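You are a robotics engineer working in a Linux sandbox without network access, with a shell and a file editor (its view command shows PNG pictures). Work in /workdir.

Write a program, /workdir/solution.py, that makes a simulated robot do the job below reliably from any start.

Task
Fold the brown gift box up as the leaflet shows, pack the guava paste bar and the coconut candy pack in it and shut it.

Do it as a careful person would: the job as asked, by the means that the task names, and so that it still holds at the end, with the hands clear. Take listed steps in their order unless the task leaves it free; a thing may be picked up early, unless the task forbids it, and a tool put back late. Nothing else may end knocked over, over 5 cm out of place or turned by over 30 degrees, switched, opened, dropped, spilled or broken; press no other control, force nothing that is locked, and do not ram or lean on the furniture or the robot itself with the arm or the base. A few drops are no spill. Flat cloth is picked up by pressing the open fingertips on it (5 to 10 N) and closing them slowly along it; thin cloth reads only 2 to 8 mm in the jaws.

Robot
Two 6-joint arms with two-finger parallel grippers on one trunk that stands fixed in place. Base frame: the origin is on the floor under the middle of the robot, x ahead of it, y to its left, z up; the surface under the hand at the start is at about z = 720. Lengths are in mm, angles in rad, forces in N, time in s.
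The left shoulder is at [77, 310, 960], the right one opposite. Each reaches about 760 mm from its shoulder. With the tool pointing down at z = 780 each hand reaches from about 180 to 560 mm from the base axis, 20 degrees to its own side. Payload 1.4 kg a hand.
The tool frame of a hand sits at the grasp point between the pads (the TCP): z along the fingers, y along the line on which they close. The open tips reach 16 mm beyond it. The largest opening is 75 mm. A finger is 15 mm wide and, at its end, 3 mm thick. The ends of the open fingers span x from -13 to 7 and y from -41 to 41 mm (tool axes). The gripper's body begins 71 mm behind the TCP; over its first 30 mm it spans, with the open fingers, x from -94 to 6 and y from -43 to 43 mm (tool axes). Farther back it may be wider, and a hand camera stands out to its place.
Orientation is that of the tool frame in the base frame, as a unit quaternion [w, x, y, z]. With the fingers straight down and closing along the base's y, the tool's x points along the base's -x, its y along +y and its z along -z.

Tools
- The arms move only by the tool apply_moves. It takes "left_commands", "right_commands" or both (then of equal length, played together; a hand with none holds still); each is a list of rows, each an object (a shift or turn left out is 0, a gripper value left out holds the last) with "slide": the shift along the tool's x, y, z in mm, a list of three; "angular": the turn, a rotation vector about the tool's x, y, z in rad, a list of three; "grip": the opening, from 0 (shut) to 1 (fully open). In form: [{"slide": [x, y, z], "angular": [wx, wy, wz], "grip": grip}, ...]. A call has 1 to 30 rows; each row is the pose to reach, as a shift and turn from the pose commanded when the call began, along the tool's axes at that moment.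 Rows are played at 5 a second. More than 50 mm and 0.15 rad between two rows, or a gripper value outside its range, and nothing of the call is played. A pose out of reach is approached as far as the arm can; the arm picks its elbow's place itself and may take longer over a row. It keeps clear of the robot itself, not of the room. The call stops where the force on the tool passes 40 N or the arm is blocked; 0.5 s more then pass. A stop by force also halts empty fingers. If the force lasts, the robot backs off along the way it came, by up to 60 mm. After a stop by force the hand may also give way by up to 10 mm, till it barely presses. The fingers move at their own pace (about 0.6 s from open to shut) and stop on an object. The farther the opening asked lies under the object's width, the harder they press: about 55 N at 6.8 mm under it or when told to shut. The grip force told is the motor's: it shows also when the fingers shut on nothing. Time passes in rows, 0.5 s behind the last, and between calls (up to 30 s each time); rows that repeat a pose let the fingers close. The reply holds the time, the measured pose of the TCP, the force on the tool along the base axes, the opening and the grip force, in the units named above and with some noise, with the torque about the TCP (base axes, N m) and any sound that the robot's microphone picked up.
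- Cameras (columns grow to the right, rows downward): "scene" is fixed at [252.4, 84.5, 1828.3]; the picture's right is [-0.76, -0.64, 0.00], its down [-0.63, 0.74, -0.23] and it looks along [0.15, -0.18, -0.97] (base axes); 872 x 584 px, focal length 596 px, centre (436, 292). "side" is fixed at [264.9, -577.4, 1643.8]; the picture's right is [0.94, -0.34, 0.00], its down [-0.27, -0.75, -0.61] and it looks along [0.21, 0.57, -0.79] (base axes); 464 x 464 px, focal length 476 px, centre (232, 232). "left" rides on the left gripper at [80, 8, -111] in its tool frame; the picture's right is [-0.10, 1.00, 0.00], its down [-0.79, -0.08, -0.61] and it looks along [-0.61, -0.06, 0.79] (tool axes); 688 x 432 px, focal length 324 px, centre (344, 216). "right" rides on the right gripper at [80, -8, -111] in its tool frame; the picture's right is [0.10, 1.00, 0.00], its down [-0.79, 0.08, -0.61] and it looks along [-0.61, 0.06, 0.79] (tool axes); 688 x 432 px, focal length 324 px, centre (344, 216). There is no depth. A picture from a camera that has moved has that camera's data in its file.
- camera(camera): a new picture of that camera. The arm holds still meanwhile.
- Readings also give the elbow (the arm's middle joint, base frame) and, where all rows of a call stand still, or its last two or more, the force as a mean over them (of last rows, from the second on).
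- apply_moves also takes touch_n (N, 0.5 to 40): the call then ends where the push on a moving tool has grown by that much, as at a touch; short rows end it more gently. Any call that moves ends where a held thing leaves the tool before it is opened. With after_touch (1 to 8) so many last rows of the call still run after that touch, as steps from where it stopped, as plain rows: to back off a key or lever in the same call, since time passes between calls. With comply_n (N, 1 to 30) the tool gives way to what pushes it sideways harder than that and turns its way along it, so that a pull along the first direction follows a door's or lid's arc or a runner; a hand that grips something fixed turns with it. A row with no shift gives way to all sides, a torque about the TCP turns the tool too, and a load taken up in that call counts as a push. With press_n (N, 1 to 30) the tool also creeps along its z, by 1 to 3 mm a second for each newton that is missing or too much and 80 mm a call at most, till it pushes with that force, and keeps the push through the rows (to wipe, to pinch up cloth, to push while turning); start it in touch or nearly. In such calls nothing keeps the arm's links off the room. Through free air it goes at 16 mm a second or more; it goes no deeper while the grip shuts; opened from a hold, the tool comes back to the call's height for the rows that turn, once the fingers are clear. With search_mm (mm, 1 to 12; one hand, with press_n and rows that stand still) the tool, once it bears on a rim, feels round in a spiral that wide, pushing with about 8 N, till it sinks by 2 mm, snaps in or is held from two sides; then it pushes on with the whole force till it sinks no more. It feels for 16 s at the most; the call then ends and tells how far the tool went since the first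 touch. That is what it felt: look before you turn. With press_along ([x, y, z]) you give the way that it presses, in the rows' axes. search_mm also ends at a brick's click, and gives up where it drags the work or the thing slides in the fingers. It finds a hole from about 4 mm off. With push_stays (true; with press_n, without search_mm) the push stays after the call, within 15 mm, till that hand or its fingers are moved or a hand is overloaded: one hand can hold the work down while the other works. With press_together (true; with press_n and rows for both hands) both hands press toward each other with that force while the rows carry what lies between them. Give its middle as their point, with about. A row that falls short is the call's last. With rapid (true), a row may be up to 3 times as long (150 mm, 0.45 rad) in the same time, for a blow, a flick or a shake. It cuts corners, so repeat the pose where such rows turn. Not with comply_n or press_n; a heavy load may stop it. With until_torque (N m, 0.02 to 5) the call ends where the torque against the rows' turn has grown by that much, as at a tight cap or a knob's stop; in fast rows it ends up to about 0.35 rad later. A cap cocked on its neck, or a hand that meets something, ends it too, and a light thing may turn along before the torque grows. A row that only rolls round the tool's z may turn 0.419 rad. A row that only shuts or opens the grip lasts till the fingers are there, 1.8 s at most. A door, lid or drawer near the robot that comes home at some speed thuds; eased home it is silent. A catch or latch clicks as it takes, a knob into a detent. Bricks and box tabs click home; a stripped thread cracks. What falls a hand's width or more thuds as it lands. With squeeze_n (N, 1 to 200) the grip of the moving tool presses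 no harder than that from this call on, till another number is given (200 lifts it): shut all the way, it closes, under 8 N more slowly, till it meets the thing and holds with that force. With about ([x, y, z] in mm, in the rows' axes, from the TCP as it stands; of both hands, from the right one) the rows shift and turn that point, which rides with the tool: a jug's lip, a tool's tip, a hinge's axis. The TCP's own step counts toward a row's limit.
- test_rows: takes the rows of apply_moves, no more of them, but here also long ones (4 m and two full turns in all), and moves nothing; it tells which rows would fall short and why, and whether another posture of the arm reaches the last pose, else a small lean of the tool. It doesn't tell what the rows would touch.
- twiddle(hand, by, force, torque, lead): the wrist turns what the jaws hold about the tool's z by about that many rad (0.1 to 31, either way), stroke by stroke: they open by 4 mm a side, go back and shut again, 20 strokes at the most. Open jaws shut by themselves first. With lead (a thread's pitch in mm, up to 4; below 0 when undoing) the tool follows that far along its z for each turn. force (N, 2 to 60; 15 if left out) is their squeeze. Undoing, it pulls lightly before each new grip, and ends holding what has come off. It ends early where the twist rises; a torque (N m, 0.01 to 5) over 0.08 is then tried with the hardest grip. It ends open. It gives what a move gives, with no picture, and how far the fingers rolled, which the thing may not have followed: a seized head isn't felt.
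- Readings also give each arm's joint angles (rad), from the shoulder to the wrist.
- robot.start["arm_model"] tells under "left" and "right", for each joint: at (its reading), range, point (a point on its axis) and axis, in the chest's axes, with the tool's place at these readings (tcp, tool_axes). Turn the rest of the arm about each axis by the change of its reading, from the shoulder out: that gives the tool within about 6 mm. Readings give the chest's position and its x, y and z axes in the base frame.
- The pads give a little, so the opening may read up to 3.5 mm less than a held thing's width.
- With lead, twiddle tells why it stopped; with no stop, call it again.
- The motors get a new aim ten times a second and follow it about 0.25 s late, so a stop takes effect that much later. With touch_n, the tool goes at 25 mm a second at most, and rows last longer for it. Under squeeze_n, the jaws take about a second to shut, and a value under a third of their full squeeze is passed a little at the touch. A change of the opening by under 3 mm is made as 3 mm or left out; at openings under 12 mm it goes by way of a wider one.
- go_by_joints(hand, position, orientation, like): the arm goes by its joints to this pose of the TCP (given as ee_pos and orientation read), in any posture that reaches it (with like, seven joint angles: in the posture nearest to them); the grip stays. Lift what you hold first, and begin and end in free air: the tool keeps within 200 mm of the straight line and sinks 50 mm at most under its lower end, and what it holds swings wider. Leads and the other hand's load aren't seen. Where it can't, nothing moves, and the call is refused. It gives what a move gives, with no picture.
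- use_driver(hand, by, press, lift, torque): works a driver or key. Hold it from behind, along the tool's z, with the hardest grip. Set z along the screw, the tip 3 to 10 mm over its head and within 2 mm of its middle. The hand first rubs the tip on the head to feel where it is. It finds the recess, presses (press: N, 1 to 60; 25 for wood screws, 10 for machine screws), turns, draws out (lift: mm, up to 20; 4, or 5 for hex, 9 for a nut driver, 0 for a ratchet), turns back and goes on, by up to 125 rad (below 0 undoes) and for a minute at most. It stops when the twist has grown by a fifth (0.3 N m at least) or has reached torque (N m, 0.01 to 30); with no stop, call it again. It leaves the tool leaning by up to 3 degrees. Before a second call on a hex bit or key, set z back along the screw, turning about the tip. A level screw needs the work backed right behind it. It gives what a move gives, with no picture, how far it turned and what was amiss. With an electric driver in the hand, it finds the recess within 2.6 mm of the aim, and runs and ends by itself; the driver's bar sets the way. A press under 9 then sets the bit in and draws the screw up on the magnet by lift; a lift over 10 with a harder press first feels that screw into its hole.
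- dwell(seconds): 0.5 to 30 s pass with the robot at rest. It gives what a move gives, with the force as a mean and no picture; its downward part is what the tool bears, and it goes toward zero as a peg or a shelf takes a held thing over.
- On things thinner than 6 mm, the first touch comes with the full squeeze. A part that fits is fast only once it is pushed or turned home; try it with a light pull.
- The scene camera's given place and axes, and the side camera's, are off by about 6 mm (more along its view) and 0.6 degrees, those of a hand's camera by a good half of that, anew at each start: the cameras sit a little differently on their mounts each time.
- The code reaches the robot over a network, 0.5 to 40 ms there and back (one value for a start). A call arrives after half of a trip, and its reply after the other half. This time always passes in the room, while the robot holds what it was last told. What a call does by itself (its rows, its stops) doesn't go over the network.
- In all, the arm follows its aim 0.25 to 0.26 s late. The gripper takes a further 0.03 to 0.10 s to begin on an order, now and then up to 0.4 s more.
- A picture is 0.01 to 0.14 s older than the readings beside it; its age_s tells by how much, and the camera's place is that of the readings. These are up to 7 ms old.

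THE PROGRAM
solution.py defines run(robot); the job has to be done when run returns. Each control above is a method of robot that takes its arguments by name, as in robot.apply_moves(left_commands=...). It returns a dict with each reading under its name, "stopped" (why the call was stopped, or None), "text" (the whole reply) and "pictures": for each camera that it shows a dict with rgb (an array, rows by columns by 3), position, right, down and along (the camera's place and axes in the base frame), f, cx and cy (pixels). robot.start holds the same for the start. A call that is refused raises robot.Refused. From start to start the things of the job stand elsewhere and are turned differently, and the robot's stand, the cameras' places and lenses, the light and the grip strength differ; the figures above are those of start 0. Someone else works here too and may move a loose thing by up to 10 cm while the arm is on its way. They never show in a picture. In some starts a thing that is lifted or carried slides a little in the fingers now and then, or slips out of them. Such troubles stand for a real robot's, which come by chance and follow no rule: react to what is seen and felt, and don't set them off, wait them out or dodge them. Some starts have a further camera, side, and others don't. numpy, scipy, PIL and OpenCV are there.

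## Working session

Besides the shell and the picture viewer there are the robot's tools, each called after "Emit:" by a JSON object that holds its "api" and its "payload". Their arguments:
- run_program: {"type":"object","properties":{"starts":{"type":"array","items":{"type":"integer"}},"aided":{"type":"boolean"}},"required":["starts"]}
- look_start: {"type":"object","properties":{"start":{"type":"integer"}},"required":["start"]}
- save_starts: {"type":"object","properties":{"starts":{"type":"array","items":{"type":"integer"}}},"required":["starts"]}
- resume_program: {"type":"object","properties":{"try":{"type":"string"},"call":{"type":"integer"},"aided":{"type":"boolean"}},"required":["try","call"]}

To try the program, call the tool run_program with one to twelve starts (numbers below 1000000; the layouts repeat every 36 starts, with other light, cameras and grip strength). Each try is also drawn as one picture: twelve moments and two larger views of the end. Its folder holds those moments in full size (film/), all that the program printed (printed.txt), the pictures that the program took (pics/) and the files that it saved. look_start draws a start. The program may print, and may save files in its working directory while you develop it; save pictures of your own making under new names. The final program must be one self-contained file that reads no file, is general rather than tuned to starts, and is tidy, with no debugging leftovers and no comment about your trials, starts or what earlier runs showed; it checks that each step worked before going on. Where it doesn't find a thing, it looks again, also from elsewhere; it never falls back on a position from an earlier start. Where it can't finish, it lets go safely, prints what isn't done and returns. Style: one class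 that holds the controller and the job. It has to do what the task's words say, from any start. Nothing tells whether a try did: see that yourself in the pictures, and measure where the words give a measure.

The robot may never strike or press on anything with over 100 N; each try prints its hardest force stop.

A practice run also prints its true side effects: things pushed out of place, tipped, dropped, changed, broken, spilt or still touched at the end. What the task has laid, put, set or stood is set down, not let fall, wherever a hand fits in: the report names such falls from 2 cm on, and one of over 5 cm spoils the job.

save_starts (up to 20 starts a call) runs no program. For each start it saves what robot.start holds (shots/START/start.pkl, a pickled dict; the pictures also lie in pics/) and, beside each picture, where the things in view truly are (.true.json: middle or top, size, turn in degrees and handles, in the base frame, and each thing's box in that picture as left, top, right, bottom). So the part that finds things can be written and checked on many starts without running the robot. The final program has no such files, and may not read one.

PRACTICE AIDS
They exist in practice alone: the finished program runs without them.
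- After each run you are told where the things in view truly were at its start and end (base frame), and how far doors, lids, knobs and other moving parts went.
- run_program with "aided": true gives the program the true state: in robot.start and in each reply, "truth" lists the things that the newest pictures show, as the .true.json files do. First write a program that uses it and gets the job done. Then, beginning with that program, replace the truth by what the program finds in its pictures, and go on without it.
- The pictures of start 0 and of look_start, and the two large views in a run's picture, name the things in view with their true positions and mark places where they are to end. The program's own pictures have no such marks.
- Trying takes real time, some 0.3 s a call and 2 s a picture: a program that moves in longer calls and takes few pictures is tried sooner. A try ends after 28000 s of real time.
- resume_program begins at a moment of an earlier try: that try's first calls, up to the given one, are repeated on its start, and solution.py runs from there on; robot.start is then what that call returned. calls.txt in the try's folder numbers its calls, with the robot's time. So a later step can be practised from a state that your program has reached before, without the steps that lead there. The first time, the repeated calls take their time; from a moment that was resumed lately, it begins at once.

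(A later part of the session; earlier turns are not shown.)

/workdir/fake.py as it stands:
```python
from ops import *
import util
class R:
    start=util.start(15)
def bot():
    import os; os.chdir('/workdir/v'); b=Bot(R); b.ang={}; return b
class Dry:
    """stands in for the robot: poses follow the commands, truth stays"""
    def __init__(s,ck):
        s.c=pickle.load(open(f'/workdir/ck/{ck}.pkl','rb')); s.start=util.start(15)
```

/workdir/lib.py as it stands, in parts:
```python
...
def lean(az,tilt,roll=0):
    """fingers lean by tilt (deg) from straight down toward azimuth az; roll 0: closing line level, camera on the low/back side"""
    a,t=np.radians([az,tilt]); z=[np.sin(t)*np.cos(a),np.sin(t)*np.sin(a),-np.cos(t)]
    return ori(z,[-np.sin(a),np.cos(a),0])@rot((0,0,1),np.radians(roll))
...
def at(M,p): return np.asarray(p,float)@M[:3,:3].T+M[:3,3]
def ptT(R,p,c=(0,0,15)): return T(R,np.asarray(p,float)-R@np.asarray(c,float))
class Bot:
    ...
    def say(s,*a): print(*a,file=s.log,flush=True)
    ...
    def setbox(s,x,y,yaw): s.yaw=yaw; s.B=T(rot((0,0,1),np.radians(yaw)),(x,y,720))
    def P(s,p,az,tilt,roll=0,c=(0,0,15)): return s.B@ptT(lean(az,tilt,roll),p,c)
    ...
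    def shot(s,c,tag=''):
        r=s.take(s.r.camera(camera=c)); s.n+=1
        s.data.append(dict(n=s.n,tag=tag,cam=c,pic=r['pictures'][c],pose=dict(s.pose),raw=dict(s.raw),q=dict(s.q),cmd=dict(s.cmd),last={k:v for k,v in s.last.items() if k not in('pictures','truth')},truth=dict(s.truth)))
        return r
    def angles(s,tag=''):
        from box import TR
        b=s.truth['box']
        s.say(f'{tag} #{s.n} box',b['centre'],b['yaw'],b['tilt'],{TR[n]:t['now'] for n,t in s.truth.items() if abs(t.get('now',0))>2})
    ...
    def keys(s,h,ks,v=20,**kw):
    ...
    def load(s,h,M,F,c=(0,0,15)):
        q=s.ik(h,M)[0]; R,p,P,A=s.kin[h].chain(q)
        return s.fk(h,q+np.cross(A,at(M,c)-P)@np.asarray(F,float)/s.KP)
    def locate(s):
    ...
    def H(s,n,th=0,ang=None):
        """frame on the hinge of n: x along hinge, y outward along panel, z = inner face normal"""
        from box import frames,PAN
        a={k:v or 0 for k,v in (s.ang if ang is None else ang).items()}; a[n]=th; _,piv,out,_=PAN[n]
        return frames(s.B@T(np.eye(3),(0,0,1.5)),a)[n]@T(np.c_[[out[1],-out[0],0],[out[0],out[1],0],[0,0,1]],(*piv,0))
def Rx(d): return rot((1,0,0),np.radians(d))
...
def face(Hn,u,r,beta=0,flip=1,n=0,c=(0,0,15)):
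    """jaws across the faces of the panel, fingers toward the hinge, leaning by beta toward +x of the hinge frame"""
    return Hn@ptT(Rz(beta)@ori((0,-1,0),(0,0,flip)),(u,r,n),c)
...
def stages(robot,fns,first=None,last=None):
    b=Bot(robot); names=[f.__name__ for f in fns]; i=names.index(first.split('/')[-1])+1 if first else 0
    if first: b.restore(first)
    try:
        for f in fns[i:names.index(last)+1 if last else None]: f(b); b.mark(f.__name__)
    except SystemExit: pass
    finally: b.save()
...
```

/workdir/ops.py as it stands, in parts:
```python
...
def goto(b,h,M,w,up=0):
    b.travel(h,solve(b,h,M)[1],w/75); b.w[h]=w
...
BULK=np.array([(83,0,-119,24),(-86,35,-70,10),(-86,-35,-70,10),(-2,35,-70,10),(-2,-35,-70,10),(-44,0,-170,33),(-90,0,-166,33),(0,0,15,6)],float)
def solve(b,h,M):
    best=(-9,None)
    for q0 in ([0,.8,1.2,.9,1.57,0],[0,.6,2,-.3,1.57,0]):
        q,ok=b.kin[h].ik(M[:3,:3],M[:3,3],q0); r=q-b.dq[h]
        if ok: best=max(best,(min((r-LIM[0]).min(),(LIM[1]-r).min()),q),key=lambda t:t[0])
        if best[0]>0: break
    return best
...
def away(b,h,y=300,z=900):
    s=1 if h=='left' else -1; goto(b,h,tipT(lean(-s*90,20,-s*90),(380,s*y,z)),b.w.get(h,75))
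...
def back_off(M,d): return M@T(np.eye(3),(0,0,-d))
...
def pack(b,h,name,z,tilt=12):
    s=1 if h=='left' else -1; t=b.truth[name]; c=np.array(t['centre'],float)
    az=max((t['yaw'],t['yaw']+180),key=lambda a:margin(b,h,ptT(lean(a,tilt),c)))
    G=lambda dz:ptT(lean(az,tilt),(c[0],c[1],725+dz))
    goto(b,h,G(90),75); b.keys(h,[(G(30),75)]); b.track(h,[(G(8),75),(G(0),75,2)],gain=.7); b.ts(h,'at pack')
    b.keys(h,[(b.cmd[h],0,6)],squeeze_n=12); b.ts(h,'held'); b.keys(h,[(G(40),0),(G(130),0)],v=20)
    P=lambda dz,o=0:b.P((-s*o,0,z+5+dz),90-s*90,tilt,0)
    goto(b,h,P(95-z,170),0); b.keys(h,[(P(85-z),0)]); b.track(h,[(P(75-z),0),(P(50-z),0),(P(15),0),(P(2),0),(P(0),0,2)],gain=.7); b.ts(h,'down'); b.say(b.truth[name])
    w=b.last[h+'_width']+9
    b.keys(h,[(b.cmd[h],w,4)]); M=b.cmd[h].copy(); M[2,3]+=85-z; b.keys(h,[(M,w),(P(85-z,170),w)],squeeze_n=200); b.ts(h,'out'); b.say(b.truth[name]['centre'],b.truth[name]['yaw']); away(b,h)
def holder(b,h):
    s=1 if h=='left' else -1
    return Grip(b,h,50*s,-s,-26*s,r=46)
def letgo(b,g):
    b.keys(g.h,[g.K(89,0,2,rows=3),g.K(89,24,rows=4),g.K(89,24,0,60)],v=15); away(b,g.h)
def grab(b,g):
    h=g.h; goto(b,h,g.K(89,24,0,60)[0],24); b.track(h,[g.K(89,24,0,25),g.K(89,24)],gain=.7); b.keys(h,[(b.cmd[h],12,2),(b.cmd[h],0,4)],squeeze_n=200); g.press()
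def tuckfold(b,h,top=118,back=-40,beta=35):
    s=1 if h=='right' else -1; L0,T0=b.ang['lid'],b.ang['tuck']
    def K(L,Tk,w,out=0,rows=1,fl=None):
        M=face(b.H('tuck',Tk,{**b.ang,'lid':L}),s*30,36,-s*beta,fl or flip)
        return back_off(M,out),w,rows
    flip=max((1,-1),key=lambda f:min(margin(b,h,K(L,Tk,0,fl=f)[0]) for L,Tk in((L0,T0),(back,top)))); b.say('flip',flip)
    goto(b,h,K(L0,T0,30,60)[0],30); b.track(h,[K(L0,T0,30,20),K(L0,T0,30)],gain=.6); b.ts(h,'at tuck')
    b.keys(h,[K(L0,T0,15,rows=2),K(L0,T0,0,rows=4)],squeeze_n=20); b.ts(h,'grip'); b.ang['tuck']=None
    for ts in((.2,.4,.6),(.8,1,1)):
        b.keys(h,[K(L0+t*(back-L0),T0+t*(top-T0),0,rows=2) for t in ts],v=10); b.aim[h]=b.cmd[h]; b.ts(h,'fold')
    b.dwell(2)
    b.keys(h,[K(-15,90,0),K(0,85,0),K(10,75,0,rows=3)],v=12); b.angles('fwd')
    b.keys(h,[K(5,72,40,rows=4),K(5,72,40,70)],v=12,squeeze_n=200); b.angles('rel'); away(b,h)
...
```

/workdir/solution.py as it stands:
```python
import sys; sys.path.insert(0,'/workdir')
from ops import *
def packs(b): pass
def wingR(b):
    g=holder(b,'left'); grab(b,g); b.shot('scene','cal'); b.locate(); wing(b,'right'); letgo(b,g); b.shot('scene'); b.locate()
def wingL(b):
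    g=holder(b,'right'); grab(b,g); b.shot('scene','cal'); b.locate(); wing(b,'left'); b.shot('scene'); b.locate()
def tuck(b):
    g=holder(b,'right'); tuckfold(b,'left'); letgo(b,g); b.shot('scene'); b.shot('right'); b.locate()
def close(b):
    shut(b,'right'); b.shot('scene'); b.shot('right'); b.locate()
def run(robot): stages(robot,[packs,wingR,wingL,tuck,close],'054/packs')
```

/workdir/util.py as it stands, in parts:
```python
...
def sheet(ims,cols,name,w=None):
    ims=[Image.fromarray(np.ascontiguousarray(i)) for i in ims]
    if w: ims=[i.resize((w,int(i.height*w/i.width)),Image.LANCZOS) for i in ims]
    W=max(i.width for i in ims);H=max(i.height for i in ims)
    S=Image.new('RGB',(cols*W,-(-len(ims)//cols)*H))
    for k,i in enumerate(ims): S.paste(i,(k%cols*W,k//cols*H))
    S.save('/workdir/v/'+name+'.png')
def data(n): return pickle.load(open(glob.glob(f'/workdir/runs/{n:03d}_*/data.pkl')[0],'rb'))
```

View /workdir/start0/pics/000_scene.png

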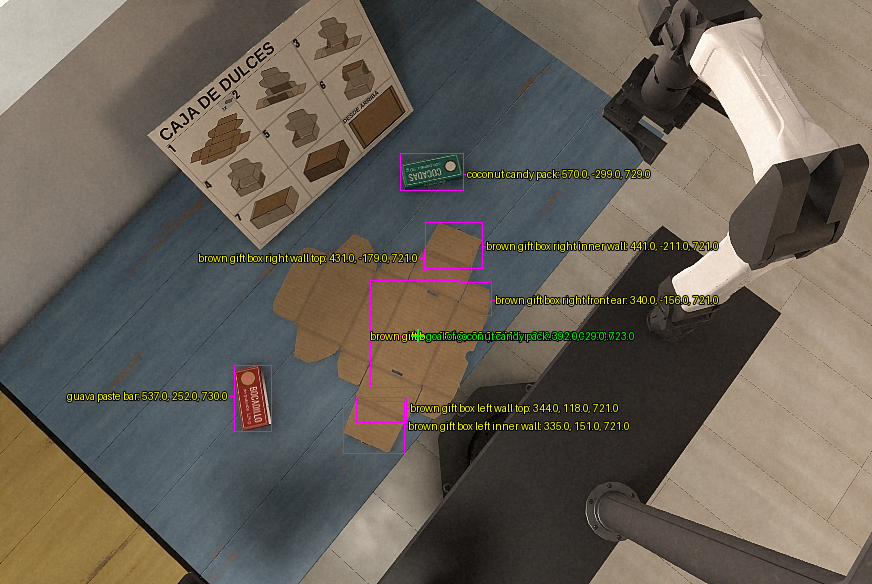

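```bash
cd /workdir; ls runs | tail -30; ls runs/054_start15 runs/054_start15/film; cat runs/054_start15/solution.py; cat runs/046_start15/solution.py; cat tips.py cal4.py
```

```text
026_start15
027_start15
028_start15
029_start15
030_start15
031_start15
032_start15
033_start15
034_start15
035_start15
036_start15
037_start15
038_start15
039_start15
040_start15
041_start15
042_start15
043_start15
044_start15
045_start15
046_start15
047_start15
048_start15
049_start15
050_start15
051_start15
052_start15
053_start15
054_start15
055_start15
runs/054_start15:
calls.txt
data.pkl
film
film.png
log.txt
packs.pkl
pics
printed.txt
seats.pkl
solution.py

runs/054_start15/film:
00_374s.png
01_396s.png
02_418s.png
03_418s.png
04_441s.png
05_458s.png
06_484s.png
07_487s.png
08_514s.png
09_514s.png
10_517s.png
11_517s.png
import sys; sys.path.insert(0,'/workdir')
from ops import *
def lockL(b): pass
def seats(b):
    seat(b,'left',-1); away(b,'left'); seat(b,'right',1); away(b,'right'); b.shot('scene','cal'); b.locate()
def packs(b):
    pack(b,'left','guava paste bar',3); b.shot('scene'); b.locate(); pack(b,'right','coconut candy pack',23); b.shot('scene'); b.shot('right'); b.locate()
def run(robot): stages(robot,[lockL,seats,packs],'053/lockL')
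import sys; sys.path.insert(0,'/workdir')
from ops import *
def lifts(b): pass
def back2(b):
    P=b.P; h='right'
    free=hold(b,'left',(0,-10,3),90,48,-90,F=26)
    E=Edge(b,h,'back',0)
    goto(b,h,E(260,80,55,0)[0],0)
    b.keys(h,[E(250,20,63,0),E(235,5,63,0),E(195,5,63,0)]); b.ts(h,'under')
    b.keys(h,[E(*p,63,0) for p in((150,30),(120,80),(92,112),(54,78),(30,46))],v=12); b.ts(h,'plough')
    W=lambda t:E.pol(54,t,63-max(t-70,0)*.3,0,n=3)
    b.keys(h,[W(t) for t in range(70,140,10)]+[W(138)],v=8); b.ts(h,'arc')
    for t,F in((135,5),(137,8),(139,11),(141,14),(143,16),(146,18),(148,20)):
        M=W(t)[0]; b.keys(h,[(b.load(h,M,b.B[:3,:3]@[0,-F*np.sin(np.radians(168-t)),-F*np.cos(np.radians(168-t))]),0,4)]); b.aim[h]=M; b.ts(h,'top%d'%F)
    b.dwell(4); b.ts(h,'held'); b.shot(h)
    b.keys(h,[(*W(145),5)]+[W(t) for t in(135,125,110,95,80,70)]+[E(80,45,63,0),E(150,60,55,0)],v=12); b.angles('rel')
    free(); b.ang['back']=80; b.shot('scene'); b.locate(); b.angles('free')
def run(robot): stages(robot,[lifts,back2],'lifts')
from util import *; from lib import *; from box import *
from scipy.optimize import minimize
def nominal(h):
    s=1 if h=='left' else -1
    z=unit([-.607,-.06*s,.792]); x=unit([-.099*s,.995,0]); x=unit(x-z*(x@z)); return T(np.c_[x,np.cross(z,x),z],(80,8*s,-111))
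def sil(sh,w=75):
    xf,zt,t0,b,xb,sl=sh; L=22; segs=[]
    for s in(1,-1):
        V=np.array([[xf,t0+b*L,zt-L],[xf,t0,zt],[xf,0,zt],[xb,0,zt],[xb-sl*12,0,zt-12]])*[1,s,1]+[0,s*w/2,0]
        for a,c,n in zip(V,V[1:],(14,3,8,8)):
            t=np.linspace(.12,.88,n)[:,None] if n>3 else np.array([[.3],[.5],[.7]]*2); segs.append(np.c_[a+t*(c-a),np.tile(unit(c-a)*s,(len(t),1))])
    S=np.vstack(segs); return S[:,:3],S[:,3:]
def score(p,G,C,sh,d):
    P,Tn=sil(sh); P=P[None]+np.atleast_2d(d)[:,None]
    uv=project(p,C,P); t=project(p,C,P+Tn)-uv; t/=np.linalg.norm(t,axis=-1,keepdims=True)
    g=sample(G[0],uv)*t[...,1,None]-sample(G[1],uv)*t[...,0,None]
    return np.sqrt(np.linalg.norm(g,axis=-1)+1e-3).mean(-1)
def grads(p,sg=1.):
    im=cv2.GaussianBlur(np.log(p['rgb'].astype(np.float32)+20),(0,0),sg); return np.gradient(im,axis=1),np.gradient(im,axis=0)
def fit(p,C,sh):
    r=np.arange(-9,9.1,.75); D=np.stack(np.meshgrid(r,r,np.arange(-9,9.1,1.5)),-1).reshape(-1,3)@C[:3,:3].T
    d=D[score(p,grads(p,1.3),C,sh,D).argmax()]; G=grads(p,.8)
    o=minimize(lambda d:-score(p,G,C,sh,d)[0],d,method='Nelder-Mead',options=dict(initial_simplex=d+np.r_[[[0,0,0]],np.eye(3)*.6],xatol=.02)); return o.x,-o.fun,G
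if __name__=='__main__':
    np.set_printoptions(precision=2)
    pics=[]
    for s in range(36):
        S=start(s)
        for h in('left','right'): pics.append((S['pictures'][h],nominal(h),np.linalg.inv(T(Rq(S[h+'_orientation']),S[h+'_ee_pos']))@camT(S['pictures'][h])))
    for k in(0,1):
        M=np.array([x[2] for x in pics[k::2]]); print(M.mean(0).round(4).tolist(),M[:,:3,3].std(0))
    sh=np.array([5,16,2.,.14,-8,.9])
    for it in range(3):
        F=[fit(p,C,sh) for p,C,_ in pics]; d=np.array([f[0] for f in F]); q=np.array([f[1] for f in F])
        print(sh,'mean',d.mean(0),np.median(d,0),'sd',d.std(0),q.mean(),q.min())
        m=d.mean(0); sh[[0,4]]+=m[0]; sh[1]+=m[2]; d[:,[0,2]]-=m[[0,2]]
        o=minimize(lambda x:-sum(score(p,f[2],C,x,dd)[0] for (p,C,_),f,dd in zip(pics,F,d)),sh,method='Powell',options=dict(xtol=.01,ftol=1e-4)); sh=o.x
    ims=[]
    for (p,C,_),dd in list(zip(pics,d))[:12]:
        k=3; im=cv2.resize(p['rgb'],None,fx=k,fy=k,interpolation=cv2.INTER_CUBIC); uv=project(p,C,sil(sh)[0]+dd)
        for u in uv: cv2.circle(im,tuple(np.round((u+.5)*k-.5).astype(int)),0,(0,255,0),-1)
        for i in(16,52):
            u=((uv[i]+.5)*k).astype(int); ims.append(im[u[1]-30:u[1]+130,u[0]-95:u[0]+95][::-1,::-1])
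    sheet(ims,8,'b'); print(sh, d[30:32])
from util import *; from box import *; from lib import *
from scipy.optimize import least_squares
np.set_printoptions(precision=2)
out=pickle.load(open('v/cal16.pkl','rb')); S=start(15)
MASS=[0,1.47,.98,.47,.4,.7]
def grav(k,q):
    R,p,P,A=k.chain(q)
    com=[P[0],(P[1]+P[2])/2,(P[2]+P[3])/2,(P[3]+P[4])/2,(P[4]+P[5])/2,p-R@[44,0,95]]
    return np.array([sum(MASS[j]*9.81e-3*A[i]@np.cross(com[j]-P[i],[0,0,-1]) for j in range(i,6)) for i in range(6)])
def build(h):
    k=Kin(S['arm_model'][h]); rows=[]; prev=None
    for d,C,n,res,sd in out:
        if d['cam']!=h: continue
        M=d['raw'][h]; q=k.ik(M[:3,:3],M[:3,3],d['q'][h])[0]; dirn=np.sign(q-prev) if prev is not None else 0*q; prev=q
        if res>.4 or n<70: continue
        Tt=C@np.linalg.inv(mount(h)); q2=q+np.radians(CAL[15][h]); R,p,P,A=k.chain(q2); M=T(R,p); t=at(M,(0,0,15))
        e=np.r_[at(Tt,(0,0,15))-t,rv(Tt[:3,:3]@R.T)*170]
        Jq=np.vstack([np.cross(A,t-P).T,170*A.T])*np.pi/180
        def six(o,Rr=np.eye(3)): return np.block([[Rr,np.cross(Rr.T,t-o).T*np.pi/180],[np.zeros((3,3)),Rr*170*np.pi/180]])
        g=grav(k,q)
        F=dict(o=(Jq,3),m=(six(t,R),[.3]*3+[.4]*3),g=(Jq*g,1),b=(Jq*np.tanh(g/.05),1),d=(Jq*dirn,1),s=(Jq*(q-[.5,.5,1.6,.3,1.4,-.4]),2),h=(np.c_[Jq*np.sin(q),Jq*np.cos(q)],2),H=(np.c_[Jq*np.sin(2*q),Jq*np.cos(2*q)],1),
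               w=(six(P[0]),[5]*3+[1]*3),x=(six(np.array([361,-76,720.])),[.5,.5,.3,.03,.03,.3]))
        v=C[:3,3]-[361,-76,721]; dist=(C[2,3]-721)/-C[2,2]
        F['k']=(np.r_[v/100,0,0,0][:,None],3); F['f']=(np.r_[C[:3,2]*dist/100,0,0,0][:,None],3); F['t']=(six(t)[:,:3],10); F['M']=(six(t,R),[5]*3+[.4]*3)
        for j in range(1,6): F[str(j)]=(six(P[j],k.chain(np.r_[q2[:j],k.at[j:]])[0]),[3]*3+[1]*3)
        rows.append((e,F,q))
    return rows
def solve(rows,mode):
    A=np.array([np.hstack([F[c][0]*F[c][1] for c in mode]) for e,F,q in rows]); E=np.array([r[0] for r in rows]); sc=np.concatenate([np.ones(rows[0][1][c][0].shape[1])*rows[0][1][c][1] for c in mode])
    def f(i): a=A[i].reshape(-1,A.shape[2]); return np.linalg.solve(a.T@a+.5*np.eye(a.shape[1]),a.T@E[i].ravel())
    n=len(rows); r=np.array([E[i]-A[i]@f(np.arange(n)!=i) for i in range(n)]); return r,f(np.arange(n))*sc
if __name__=='__main__':
  for h in('left','right'):
    rows=build(h); print(h,len(rows),np.sqrt((np.array([r[0] for r in rows])**2).mean(0)))
    for mode in('omx','omxg','omxb','omxd','omxs','omxh','omxH','omxw','omxw12345','omxgdh','omxgdhHw12345'):
        r,x=solve(rows,mode); print('%14s'%mode,np.sqrt((r**2).mean(0)),x[18:] if len(x)<31 and len(x)>18 else '')
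```

```bash
cd /workdir; python3 -c "
from util import *
D=data(54)
ims=[]
for x in D[-2:]:
    im=x['pic']['rgb']
    if x['cam']!='scene': im=im[::-1,::-1]
    ims.append(im)
sheet(ims,2,'a')
for k,v in D[-1]['truth'].items(): print(k,v)
"; cat runs/054_start15/printed.txt | tail -30
```

```text
box {'name': 'brown gift box', 'centre': [428.0, 3.0, 721.0], 'size': [176.0, 103.0, 3.0], 'yaw': -85.0, 'tilt': 0, 'foot_top_z': [720.0, 723.0]}
guava paste bar {'name': 'guava paste bar', 'centre': [431.0, 4.0, 733.0], 'size': [110.0, 48.0, 20.0], 'yaw': -85.0, 'tilt': 0, 'foot_top_z': [723.0, 743.0]}
inside {'name': 'brown gift box inside', 'top': [432.0, 4.0, 723.0], 'size': [132.0, 76.0], 'yaw': -85.0}
coconut candy pack {'name': 'coconut candy pack', 'centre': [420.0, 5.0, 752.0], 'size': [118.0, 50.0, 18.0], 'yaw': 91.0, 'tilt': 0, 'foot_top_z': [743.0, 761.0]}
left wall top {'name': 'brown gift box left wall top', 'centre': [421.0, 88.0, 785.0], 'moves': 'turns', 'axis': [1.0, 0.08, 0.0], 'pivot': [421.0, 92.0, 785.0], 'now': 88.8, 'shut_open': [90.0, 0.0]}
left front ear {'name': 'brown gift box left front ear', 'centre': [392.0, 86.0, 752.0], 'handles': [[409.0, 87.0, 748.0]], 'moves': 'turns', 'axis': [0.01, 0.0, -1.0], 'pivot': [369.0, 84.0, 754.0], 'now': 89.4, 'shut_open': [90.0, 0.0]}
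left inner wall {'name': 'brown gift box left inner wall', 'centre': [421.0, 84.0, 754.0], 'handles': [[421.0, 84.0, 731.0]], 'moves': 'turns', 'axis': [1.0, 0.08, 0.0], 'pivot': [421.0, 85.0, 785.0], 'now': 90.5, 'shut_open': [90.0, 0.0]}
left outer wall {'name': 'brown gift box left outer wall', 'centre': [421.0, 92.0, 753.0], 'moves': 'turns', 'axis': [1.0, 0.08, 0.0], 'pivot': [421.0, 91.0, 721.0], 'now': 89.5, 'shut_open': [90.0, 0.0]}
right outer wall {'name': 'brown gift box right outer wall', 'centre': [435.0, -85.0, 753.0], 'moves': 'turns', 'axis': [-1.0, -0.08, 0.0], 'pivot': [435.0, -85.0, 721.0], 'now': 89.6, 'shut_open': [90.0, 0.0]}
right wall top {'name': 'brown gift box right wall top', 'centre': [435.0, -82.0, 784.0], 'moves': 'turns', 'axis': [-1.0, -0.08, 0.0], 'pivot': [435.0, -85.0, 785.0], 'now': 91.2, 'shut_open': [90.0, 0.0]}
right inner wall {'name': 'brown gift box right inner wall', 'centre': [434.0, -78.0, 754.0], 'handles': [[434.0, -77.0, 730.0]], 'moves': 'turns', 'axis': [-1.0, -0.08, 0.0], 'pivot': [434.0, -78.0, 784.0], 'now': 88.2, 'shut_open': [90.0, 0.0]}
left back ear {'name': 'brown gift box left back ear', 'centre': [450.0, 90.0, 752.0], 'handles': [[433.0, 89.0, 748.0]], 'moves': 'turns', 'axis': [0.02, 0.0, 1.0], 'pivot': [473.0, 92.0, 754.0], 'now': 89.4, 'shut_open': [90.0, 0.0]}
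right front ear {'name': 'brown gift box right front ear', 'centre': [394.0, -88.0, 752.0], 'handles': [[411.0, -88.0, 748.0]], 'moves': 'turns', 'axis': [-0.02, 0.0, 1.0], 'pivot': [371.0, -88.0, 754.0], 'now': 89.4, 'shut_open': [90.0, 0.0]}
right back ear {'name': 'brown gift box right back ear', 'centre': [453.0, -87.0, 752.0], 'handles': [[436.0, -87.0, 749.0]], 'moves': 'turns', 'axis': [-0.03, 0.0, -1.0], 'pivot': [476.0, -87.0, 754.0], 'now': 89.4, 'shut_open': [90.0, 0.0]}
front wall {'name': 'brown gift box front wall', 'centre': [376.0, -1.0, 753.0], 'moves': 'turns', 'axis': [-0.08, 1.0, 0.0], 'pivot': [376.0, -1.0, 721.0], 'now': 89.3, 'shut_open': [90.0, 0.0]}
back wall {'name': 'brown gift box back wall', 'centre': [480.0, 7.0, 753.0], 'moves': 'turns', 'axis': [0.08, -1.0, 0.0], 'pivot': [479.0, 7.0, 721.0], 'now': 89.0, 'shut_open': [90.0, 0.0]}
right lid wing {'name': 'brown gift box right lid wing', 'centre': [490.0, -92.0, 834.0], 'handles': [[493.0, -115.0, 844.0]], 'moves': 'turns', 'axis': [-0.04, 0.0, -1.0], 'pivot': [489.0, -69.0, 833.0], 'now': 0.1, 'shut_open': [90.0, 0.0]}
lid {'name': 'brown gift box lid', 'centre': [482.0, 8.0, 834.0], 'moves': 'turns', 'axis': [0.08, -1.0, 0.0], 'pivot': [480.0, 7.0, 784.0], 'now': -1.5, 'shut_open': [90.0, 0.0]}
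tuck flap {'name': 'brown gift box tuck flap', 'centre': [467.0, 6.0, 906.0], 'handles': [[454.0, 5.0, 921.0]], 'moves': 'turns', 'axis': [0.08, -1.0, 0.0], 'pivot': [485.0, 8.0, 884.0], 'now': 42.3, 'shut_open': [90.0, 0.0]}
left lid wing {'name': 'brown gift box left lid wing', 'centre': [475.0, 107.0, 834.0], 'handles': [[474.0, 130.0, 844.0]], 'moves': 'turns', 'axis': [0.04, 0.0, 1.0], 'pivot': [476.0, 84.0, 833.0], 'now': -1.2, 'shut_open': [90.0, 0.0]}
```

View /workdir/v/a.png

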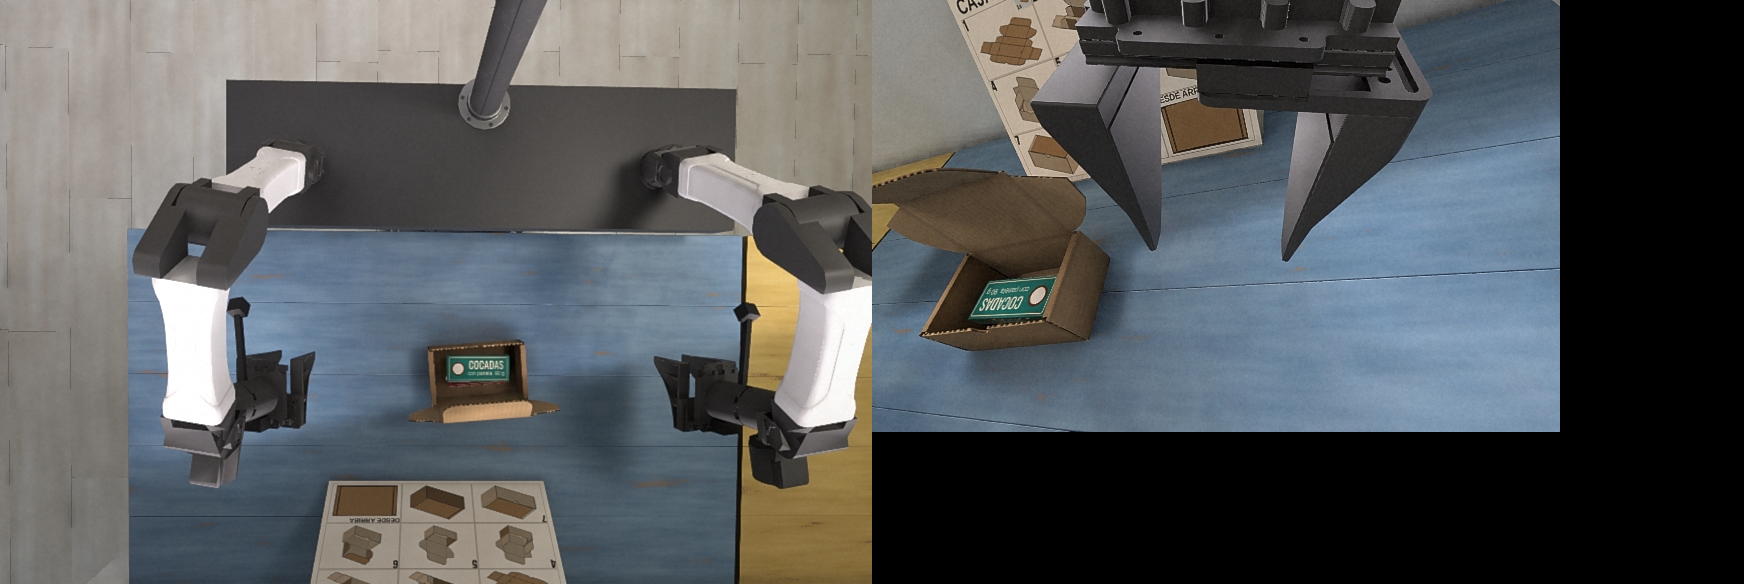

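```bash
cd /workdir; cat > t.py <<'E'
from fake import *
b=bot(); b.setbox(430,0,270); b.ang={'back':90,'front':90}
for h in('left',):
  s=1 if h=='right' else -1
  for beta in(35,50,60,70,80,90):
    for fl in(1,-1):
      o=[]
      for L,Tk in((-15,17),(-20,50),(-25,85),(-30,118),(0,90),(10,70)):
        M=face(b.H('tuck',Tk,{**b.ang,'lid':L}),s*50,30,-s*beta,fl); m,q=solve(b,h,M); P=at(M,BULK[:,:3])
        o.append('%5.2f/%3.0f'%(m,(P[:,0]-BULK[:,3]).min()))
      print(beta,fl,*o, np.linalg.inv(b.B)[:3,:3]@M[:3,2])
E
python3 t.py
```

```text
35 1  0.20/459  0.21/398  0.31/337 -0.17/320 -0.36/270 -0.11/256 [ 0.6  0.8 -0.1]
35 -1  0.49/457  0.81/367  0.59/291 -0.20/268 -0.37/219 -0.06/205 [ 0.6  0.8 -0.1]
50 1  0.20/459  0.24/402  0.34/344 -0.07/327 -0.25/278 -0.06/263 [ 0.8  0.6 -0.1]
50 -1  0.70/457  0.78/375  0.55/304 -0.22/283 -0.40/233 -0.16/219 [ 0.8  0.6 -0.1]
60 1  0.17/460  0.22/407  0.33/353  0.01/338 -0.16/289 -0.01/274 [ 0.9  0.5 -0.1]
60 -1  0.52/457  0.66/383  0.54/318 -0.20/300 -0.38/250 -0.18/236 [ 0.9  0.5 -0.1]
70 1  0.07/460  0.16/414  0.31/366  0.10/353 -0.06/304  0.05/289 [ 0.9  0.3 -0.1]
70 -1  0.35/457  0.45/394  0.47/338 -0.15/322 -0.32/272 -0.17/258 [ 0.9  0.3 -0.1]
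80 1 -0.23/461 -0.02/424  0.22/382  0.18/372  0.03/322  0.08/307 [ 1.   0.2 -0. ]
80 -1  0.19/458  0.26/407  0.32/360 -0.09/348 -0.25/298 -0.15/284 [ 1.   0.2 -0. ]
90 1 -1.11/461 -0.62/435 -0.10/401  0.09/394  0.09/344  0.03/329 [ 1.  0. -0.]
90 -1  0.10/458  0.12/417  0.05/386 -0.05/378 -0.18/328 -0.20/313 [ 1.  0. -0.]
```

```bash
cd /workdir; cat > t.py <<'E'
from fake import *
b=bot(); b.setbox(430,0,270); b.ang={'back':90,'front':90}
h='right'; s=1
print('shut')
for tilt in(15,30,40,50,60):
  for pitch in(-15,0,15,30):
    o=[]
    for L,Tk,up in((-30,65,25),(-30,65,0),(0,75,0),(20,85,0),(44,116,0),(64,116,0)):
        R=b.B[:3,:3]@Rx(pitch)@lean(180,tilt,0); side=-np.sign(R[:,1]@b.B[:3,1])
        M=ptT(R,at(b.H('tuck',Tk,{**b.ang,'lid':L}),(10,36,-1.5))+[0,0,up],(0,side*30,15)); o.append('%5.2f'%solve(b,h,M)[0])
    print(tilt,pitch,*o)
print('wing')
for tilt in(60,70,80):
  for az in(180,170,160):
    o=[]
    for L in(-35,-20,0):
      for x in(150,110,50):
        R=b.B[:3,:3]@Rx(L)@lean(az,tilt,0); o.append('%5.2f'%solve(b,h,ptT(R,at(b.H('lid',L),(x,48,5))))[0])
    print(tilt,az,*o)
print('holder')
for tilt in(50,58,66):
  print([round(solve(b,'left',b.P((-85,-15,66),az,tilt,0))[0],2) for az in(0,10,20)])
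E
python3 t.py
```

```text
shut
15 -15 -9.00 -9.00 -9.00 -9.00  0.23  0.37
15 0 -9.00 -9.00  0.17  0.43  0.64  0.75
15 15 -0.06  0.25  0.63  0.79  0.98  1.09
15 30  0.77  0.86  1.01  1.10  1.03  0.96
30 -15 -9.00 -9.00 -9.00  0.34  0.55  0.68
30 0 -9.00 -9.00  0.52  0.72  0.92  1.04
30 15  0.56  0.67  0.91  1.05  1.06  0.99
30 30  0.90  0.90  0.97  0.94  0.81  0.74
40 -15 -9.00 -9.00  0.30  0.55  0.75  0.75
40 0  0.03  0.26  0.72  0.88  0.88  0.89
40 15  0.76  0.85  0.98  1.02  0.94  0.86
40 30  0.88  0.88  0.94  0.82  0.70  0.64
50 -15 -9.00 -9.00  0.55  0.60  0.60  0.60
50 0  0.45  0.56  0.70  0.71  0.72  0.73
50 15  0.78  0.78  0.81  0.84  0.83  0.77
50 30  0.87  0.87  0.92  0.74  0.62  0.56
60 -15  0.12  0.27  0.44  0.45  0.46  0.46
60 0  0.51  0.51  0.53  0.55  0.56  0.56
60 15  0.59  0.60  0.63  0.66  0.67  0.68
60 30  0.68  0.68  0.73  0.67  0.57  0.53
wing
60 180 -9.00 -9.00 -9.00  0.20  0.38  0.40  0.43  0.45  0.49
60 170  0.15  0.32  0.43  0.46  0.46  0.49  0.47  0.52  0.60
60 160  0.53  0.53  0.55  0.54  0.57  0.63  0.57  0.63  0.74
70 180 -0.43 -0.05  0.19  0.20  0.24  0.24  0.26  0.27  0.32
70 170  0.30  0.29  0.31  0.30  0.31  0.37  0.30  0.35  0.45
70 160  0.40  0.42  0.47  0.40  0.45  0.54  0.41  0.49  0.63
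80 180 -0.38  0.06  0.06  0.07  0.07  0.11  0.09  0.09  0.17
80 170  0.15  0.17  0.24  0.14  0.18  0.28  0.13  0.20  0.34
80 160  0.29  0.34  0.43  0.28  0.35  0.48  0.28  0.38  0.35
holder
[np.float64(0.68), np.float64(0.76), np.float64(0.65)]
[np.float64(0.54), np.float64(0.63), np.float64(0.56)]
[np.float64(0.4), np.float64(0.5), np.float64(0.49)]
```

```bash
cd /workdir; python3 - <<'E'
s=open('ops.py').read(); i=s.index('def tuckfold')
s=s[:i]+'''def tuckfold(b,h,top=118,back=-62,beta=55):
    s=1 if h=='right' else -1; L0,T0=b.ang['lid'],b.ang['tuck']
    def K(L,Tk,w,out=0,rows=1):
        return back_off(face(b.H('tuck',Tk,{**b.ang,'lid':L}),s*42,30,-s*beta,-s),out),w,rows
    b.ang['tuck']=None; b.ang['lid']=None; b.ang['wingL']=b.ang['wingR']=None
    goto(b,h,K(L0,T0,40,60)[0],40); b.track(h,[K(L0,T0,40,20),K(L0,T0,40)],gain=.6); b.ts(h,'at tuck')
    b.keys(h,[K(L0,T0,15,rows=2),K(L0,T0,0,rows=4)],squeeze_n=20); b.ts(h,'grip')
    for ts in((.15,.3,.45,.6),(.8,1,1)):
        b.keys(h,[K(L0+t*(back-L0),T0+t*(top-T0),0,rows=2) for t in ts],v=10); b.aim[h]=b.cmd[h]; b.ts(h,'fold')
    b.dwell(2); b.angles('held')
    b.keys(h,[K(-45,90,0),K(-32,68,0,rows=3)],v=12); b.angles('fwd')
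    b.keys(h,[K(-32,68,40,rows=4),K(-32,68,40,70)],v=12,squeeze_n=200); b.angles('rel'); away(b,h); b.ang.update(lid=-32,tuck=66,wingL=0,wingR=0)
def wing(b,h,top=22):
    L=b.ang['lid']; sx=1 if h=='right' else -1; Hl=b.H('lid',L); n='wing'+'LR'[sx>0]
    R=b.B[:3,:3]@Rx(L)@lean(90+78*sx,72,0); side=np.sign(R[:,1]@Hl[:3,2])
    def K(x,d,w,s=48,rows=1): return ptT(R,at(Hl,(sx*x,s,d)),(0,side*w/2,15)),w,rows
    b.ang[n]=None
    goto(b,h,K(165,-14,6,75)[0],6)
    def go(tag,*ks,**kw):
        b.track(h,[K(*k,**kw) for k in ks],gain=.5,v=8); b.ts(h,tag)
    go('behind',(140,-14,6),(114,-14,6))
    go('30',(112,0,18),(107,17,35))
    go('60',(95,30,48))
    go('90',(78,35,52))
    go('120',(60,31,44))
    go('140',(51,24,33))
    go('155',(46,18,top+3),(46,16,top),rows=3)
    b.dwell(3); b.ts(h,'held')
    b.keys(h,[K(51,24,33),K(60,31,44),K(80,36,52),K(100,36,52),K(150,36,52,75)],v=10); b.angles('out'); away(b,h); b.ang[n]=92
def pin(b,h,F=14):
    sx=1 if h=='right' else -1
    K=lambda z,f=0:(b.load(h,b.P((sx*85,-18,z),90+sx*85,56,0,(5,0,15)),(0,0,-f)),30)
    goto(b,h,K(110)[0],30); b.track(h,[K(80),K(70)],gain=.8); b.keys(h,[(*K(65),2),(*K(64,F),4)]); b.aim[h]=K(65)[0]; b.ts(h,'pin')
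    return lambda:b.keys(h,[(*K(66),3),K(110)])
def shut(b,h):
    s=1 if h=='right' else -1; L0,T0=b.ang['lid'],b.ang['tuck']
    def K(L,Tk,r,w,pitch,up=0,rows=1):
        R=b.B[:3,:3]@Rx(pitch)@lean(90+90*s,32,0); side=-np.sign(R[:,1]@b.B[:3,1])
        return ptT(R,at(b.H('tuck',Tk,{**b.ang,'lid':L}),(s*10,r,-1.5))+[0,0,up],(0,side*w/2,15)),w,rows
    def V(L,Tk,r,pitch,gap=0):
        M=K(L,Tk,r,0,pitch)[0]; Hl=np.linalg.inv(b.H('lid',L)); p=at(Hl,at(M,(0,0,15))); u=Hl[:3,:3]@M[:3,1]
        k=K(L,Tk,r,min((p[2]+1.5)/abs(u[2])+gap,72),pitch,rows=2); b.say('   w',k[1].__round__(1),'rear',at(Hl,at(k[0],(0,np.sign(M[:3,1]@b.B[:3,1])*k[1]/2,15)))); return k
    b.ang['lid']=b.ang['tuck']=b.ang['wingL']=b.ang['wingR']=None
    goto(b,h,K(L0,T0,36,72,18,40)[0],72)
    def go(tag,*ks): b.track(h,ks,gain=.5,v=8); b.ts(h,tag)
    go('on',K(L0,T0,36,72,18,8))
    go('0',*[K(L,np.interp(L,(L0,10),(T0+5,80)),36,72,np.interp(L,(L0,10),(18,5))) for L in np.linspace(L0,10,4)[1:]])
    go('a',K(20,84,36,72,0))
    go('b',K(30,90,36,66,0),V(38,102,36,0,6))
    go('c',V(44,116,36,4))
    go('d',V(52,116,36,8),V(58,116,35,12))
    go('e',V(64,116,34,15))
    def Q(L,F=0,up=0,w=75,r=70):
        R=b.B[:3,:3]@Rx(15)@lean(90+90*s,32,0); side=np.sign(R[:,1]@b.B[:3,1])
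        return b.load(h,ptT(R,at(b.H('lid',L),(s*10,r,-1.5))+[0,0,up],(0,side*w/2,15)),(0,0,-F)),w,3
    b.keys(h,[Q(66,w=55),Q(70,w=62)]); b.angles('in'); b.keys(h,[Q(80),Q(90),Q(90,6)],v=8); b.angles('down'); b.dwell(3); b.angles('down')
    b.keys(h,[Q(90),Q(90,0,30),Q(90,0,90)],v=10); b.angles('free'); away(b,h); b.dwell(5); b.angles('end')
'''
s=s.replace("P=lambda dz,o=0:b.P((-s*o,0,z+5+dz)","P=lambda dz,o=0:b.P((-s*o,4,z+5+dz)")
open('ops.py','w').write(s)
E
cat > solution.py <<'E'
import sys; sys.path.insert(0,'/workdir')
from ops import *
def seats(b): pass
def tuck(b):
    g=holder(b,'right'); grab(b,g); b.shot('scene','cal'); b.locate(); tuckfold(b,'left'); letgo(b,g); b.shot('scene'); b.locate()
def packs(b):
    pack(b,'left','guava paste bar',3); b.shot('scene','cal'); b.locate(); pack(b,'right','coconut candy pack',23); b.shot('scene'); b.locate()
def wingR(b):
    g=holder(b,'left'); grab(b,g); b.shot('scene','cal'); b.locate(); wing(b,'right'); letgo(b,g); b.shot('scene'); b.locate()
def wingL(b):
    g=holder(b,'right'); grab(b,g); b.shot('scene','cal'); b.locate(); wing(b,'left'); letgo(b,g); b.shot('scene'); b.locate()
def close(b):
    free=pin(b,'left'); shut(b,'right'); free(); away(b,'left'); b.shot('scene'); b.shot('right'); b.locate()
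def run(robot): stages(robot,[seats,tuck,packs,wingR,wingL,close],'054/seats')
E
python3 dry.py; grep rear v/log.txt
```

```text
mark tuck
call 255 ['packs:7', 'pack:212', 'keys:127'] left near front -1 .. left near front -1 2
call 256 ['packs:7', 'pack:212', 'keys:127'] left near front -1 .. left near front -1 1
call 271 ['packs:7', 'pack:212', 'keys:127'] right near front -1 .. right near front -1 2
call 272 ['packs:7', 'pack:212', 'keys:127'] right near front -0 .. right near front -0 1
mark packs
call 278 ['wingR:9', 'grab:219', 'press:130', 'keys:127'] left near outerL 4 .. left near outerL 4 1
call 288 ['wing:246', 'go:239', '_track:195', 'keys:127'] right near tuck 1 .. right near tuck 1 1
call 289 ['wing:246', 'go:239', '_track:195', 'keys:127'] right near tuck 1 .. right near tuck 1 2
mark wingR
call 308 ['wing:246', 'go:239', '_track:195', 'keys:127'] left near tuck 5 .. left near tuck 1 2
call 309 ['wing:246', 'go:239', '_track:195', 'keys:127'] left near tuck 1 .. left near tuck 1 2
mark wingL
mark close
   w 52.5 rear [10.  61.1 -6.3]
   w 44.6 rear [10.  56.3 -1.5]
   w 47.4 rear [10.  52.  -1.5]
   w 47.8 rear [10.  51.  -1.5]
   w 49.2 rear [10.  48.7 -1.5]
```

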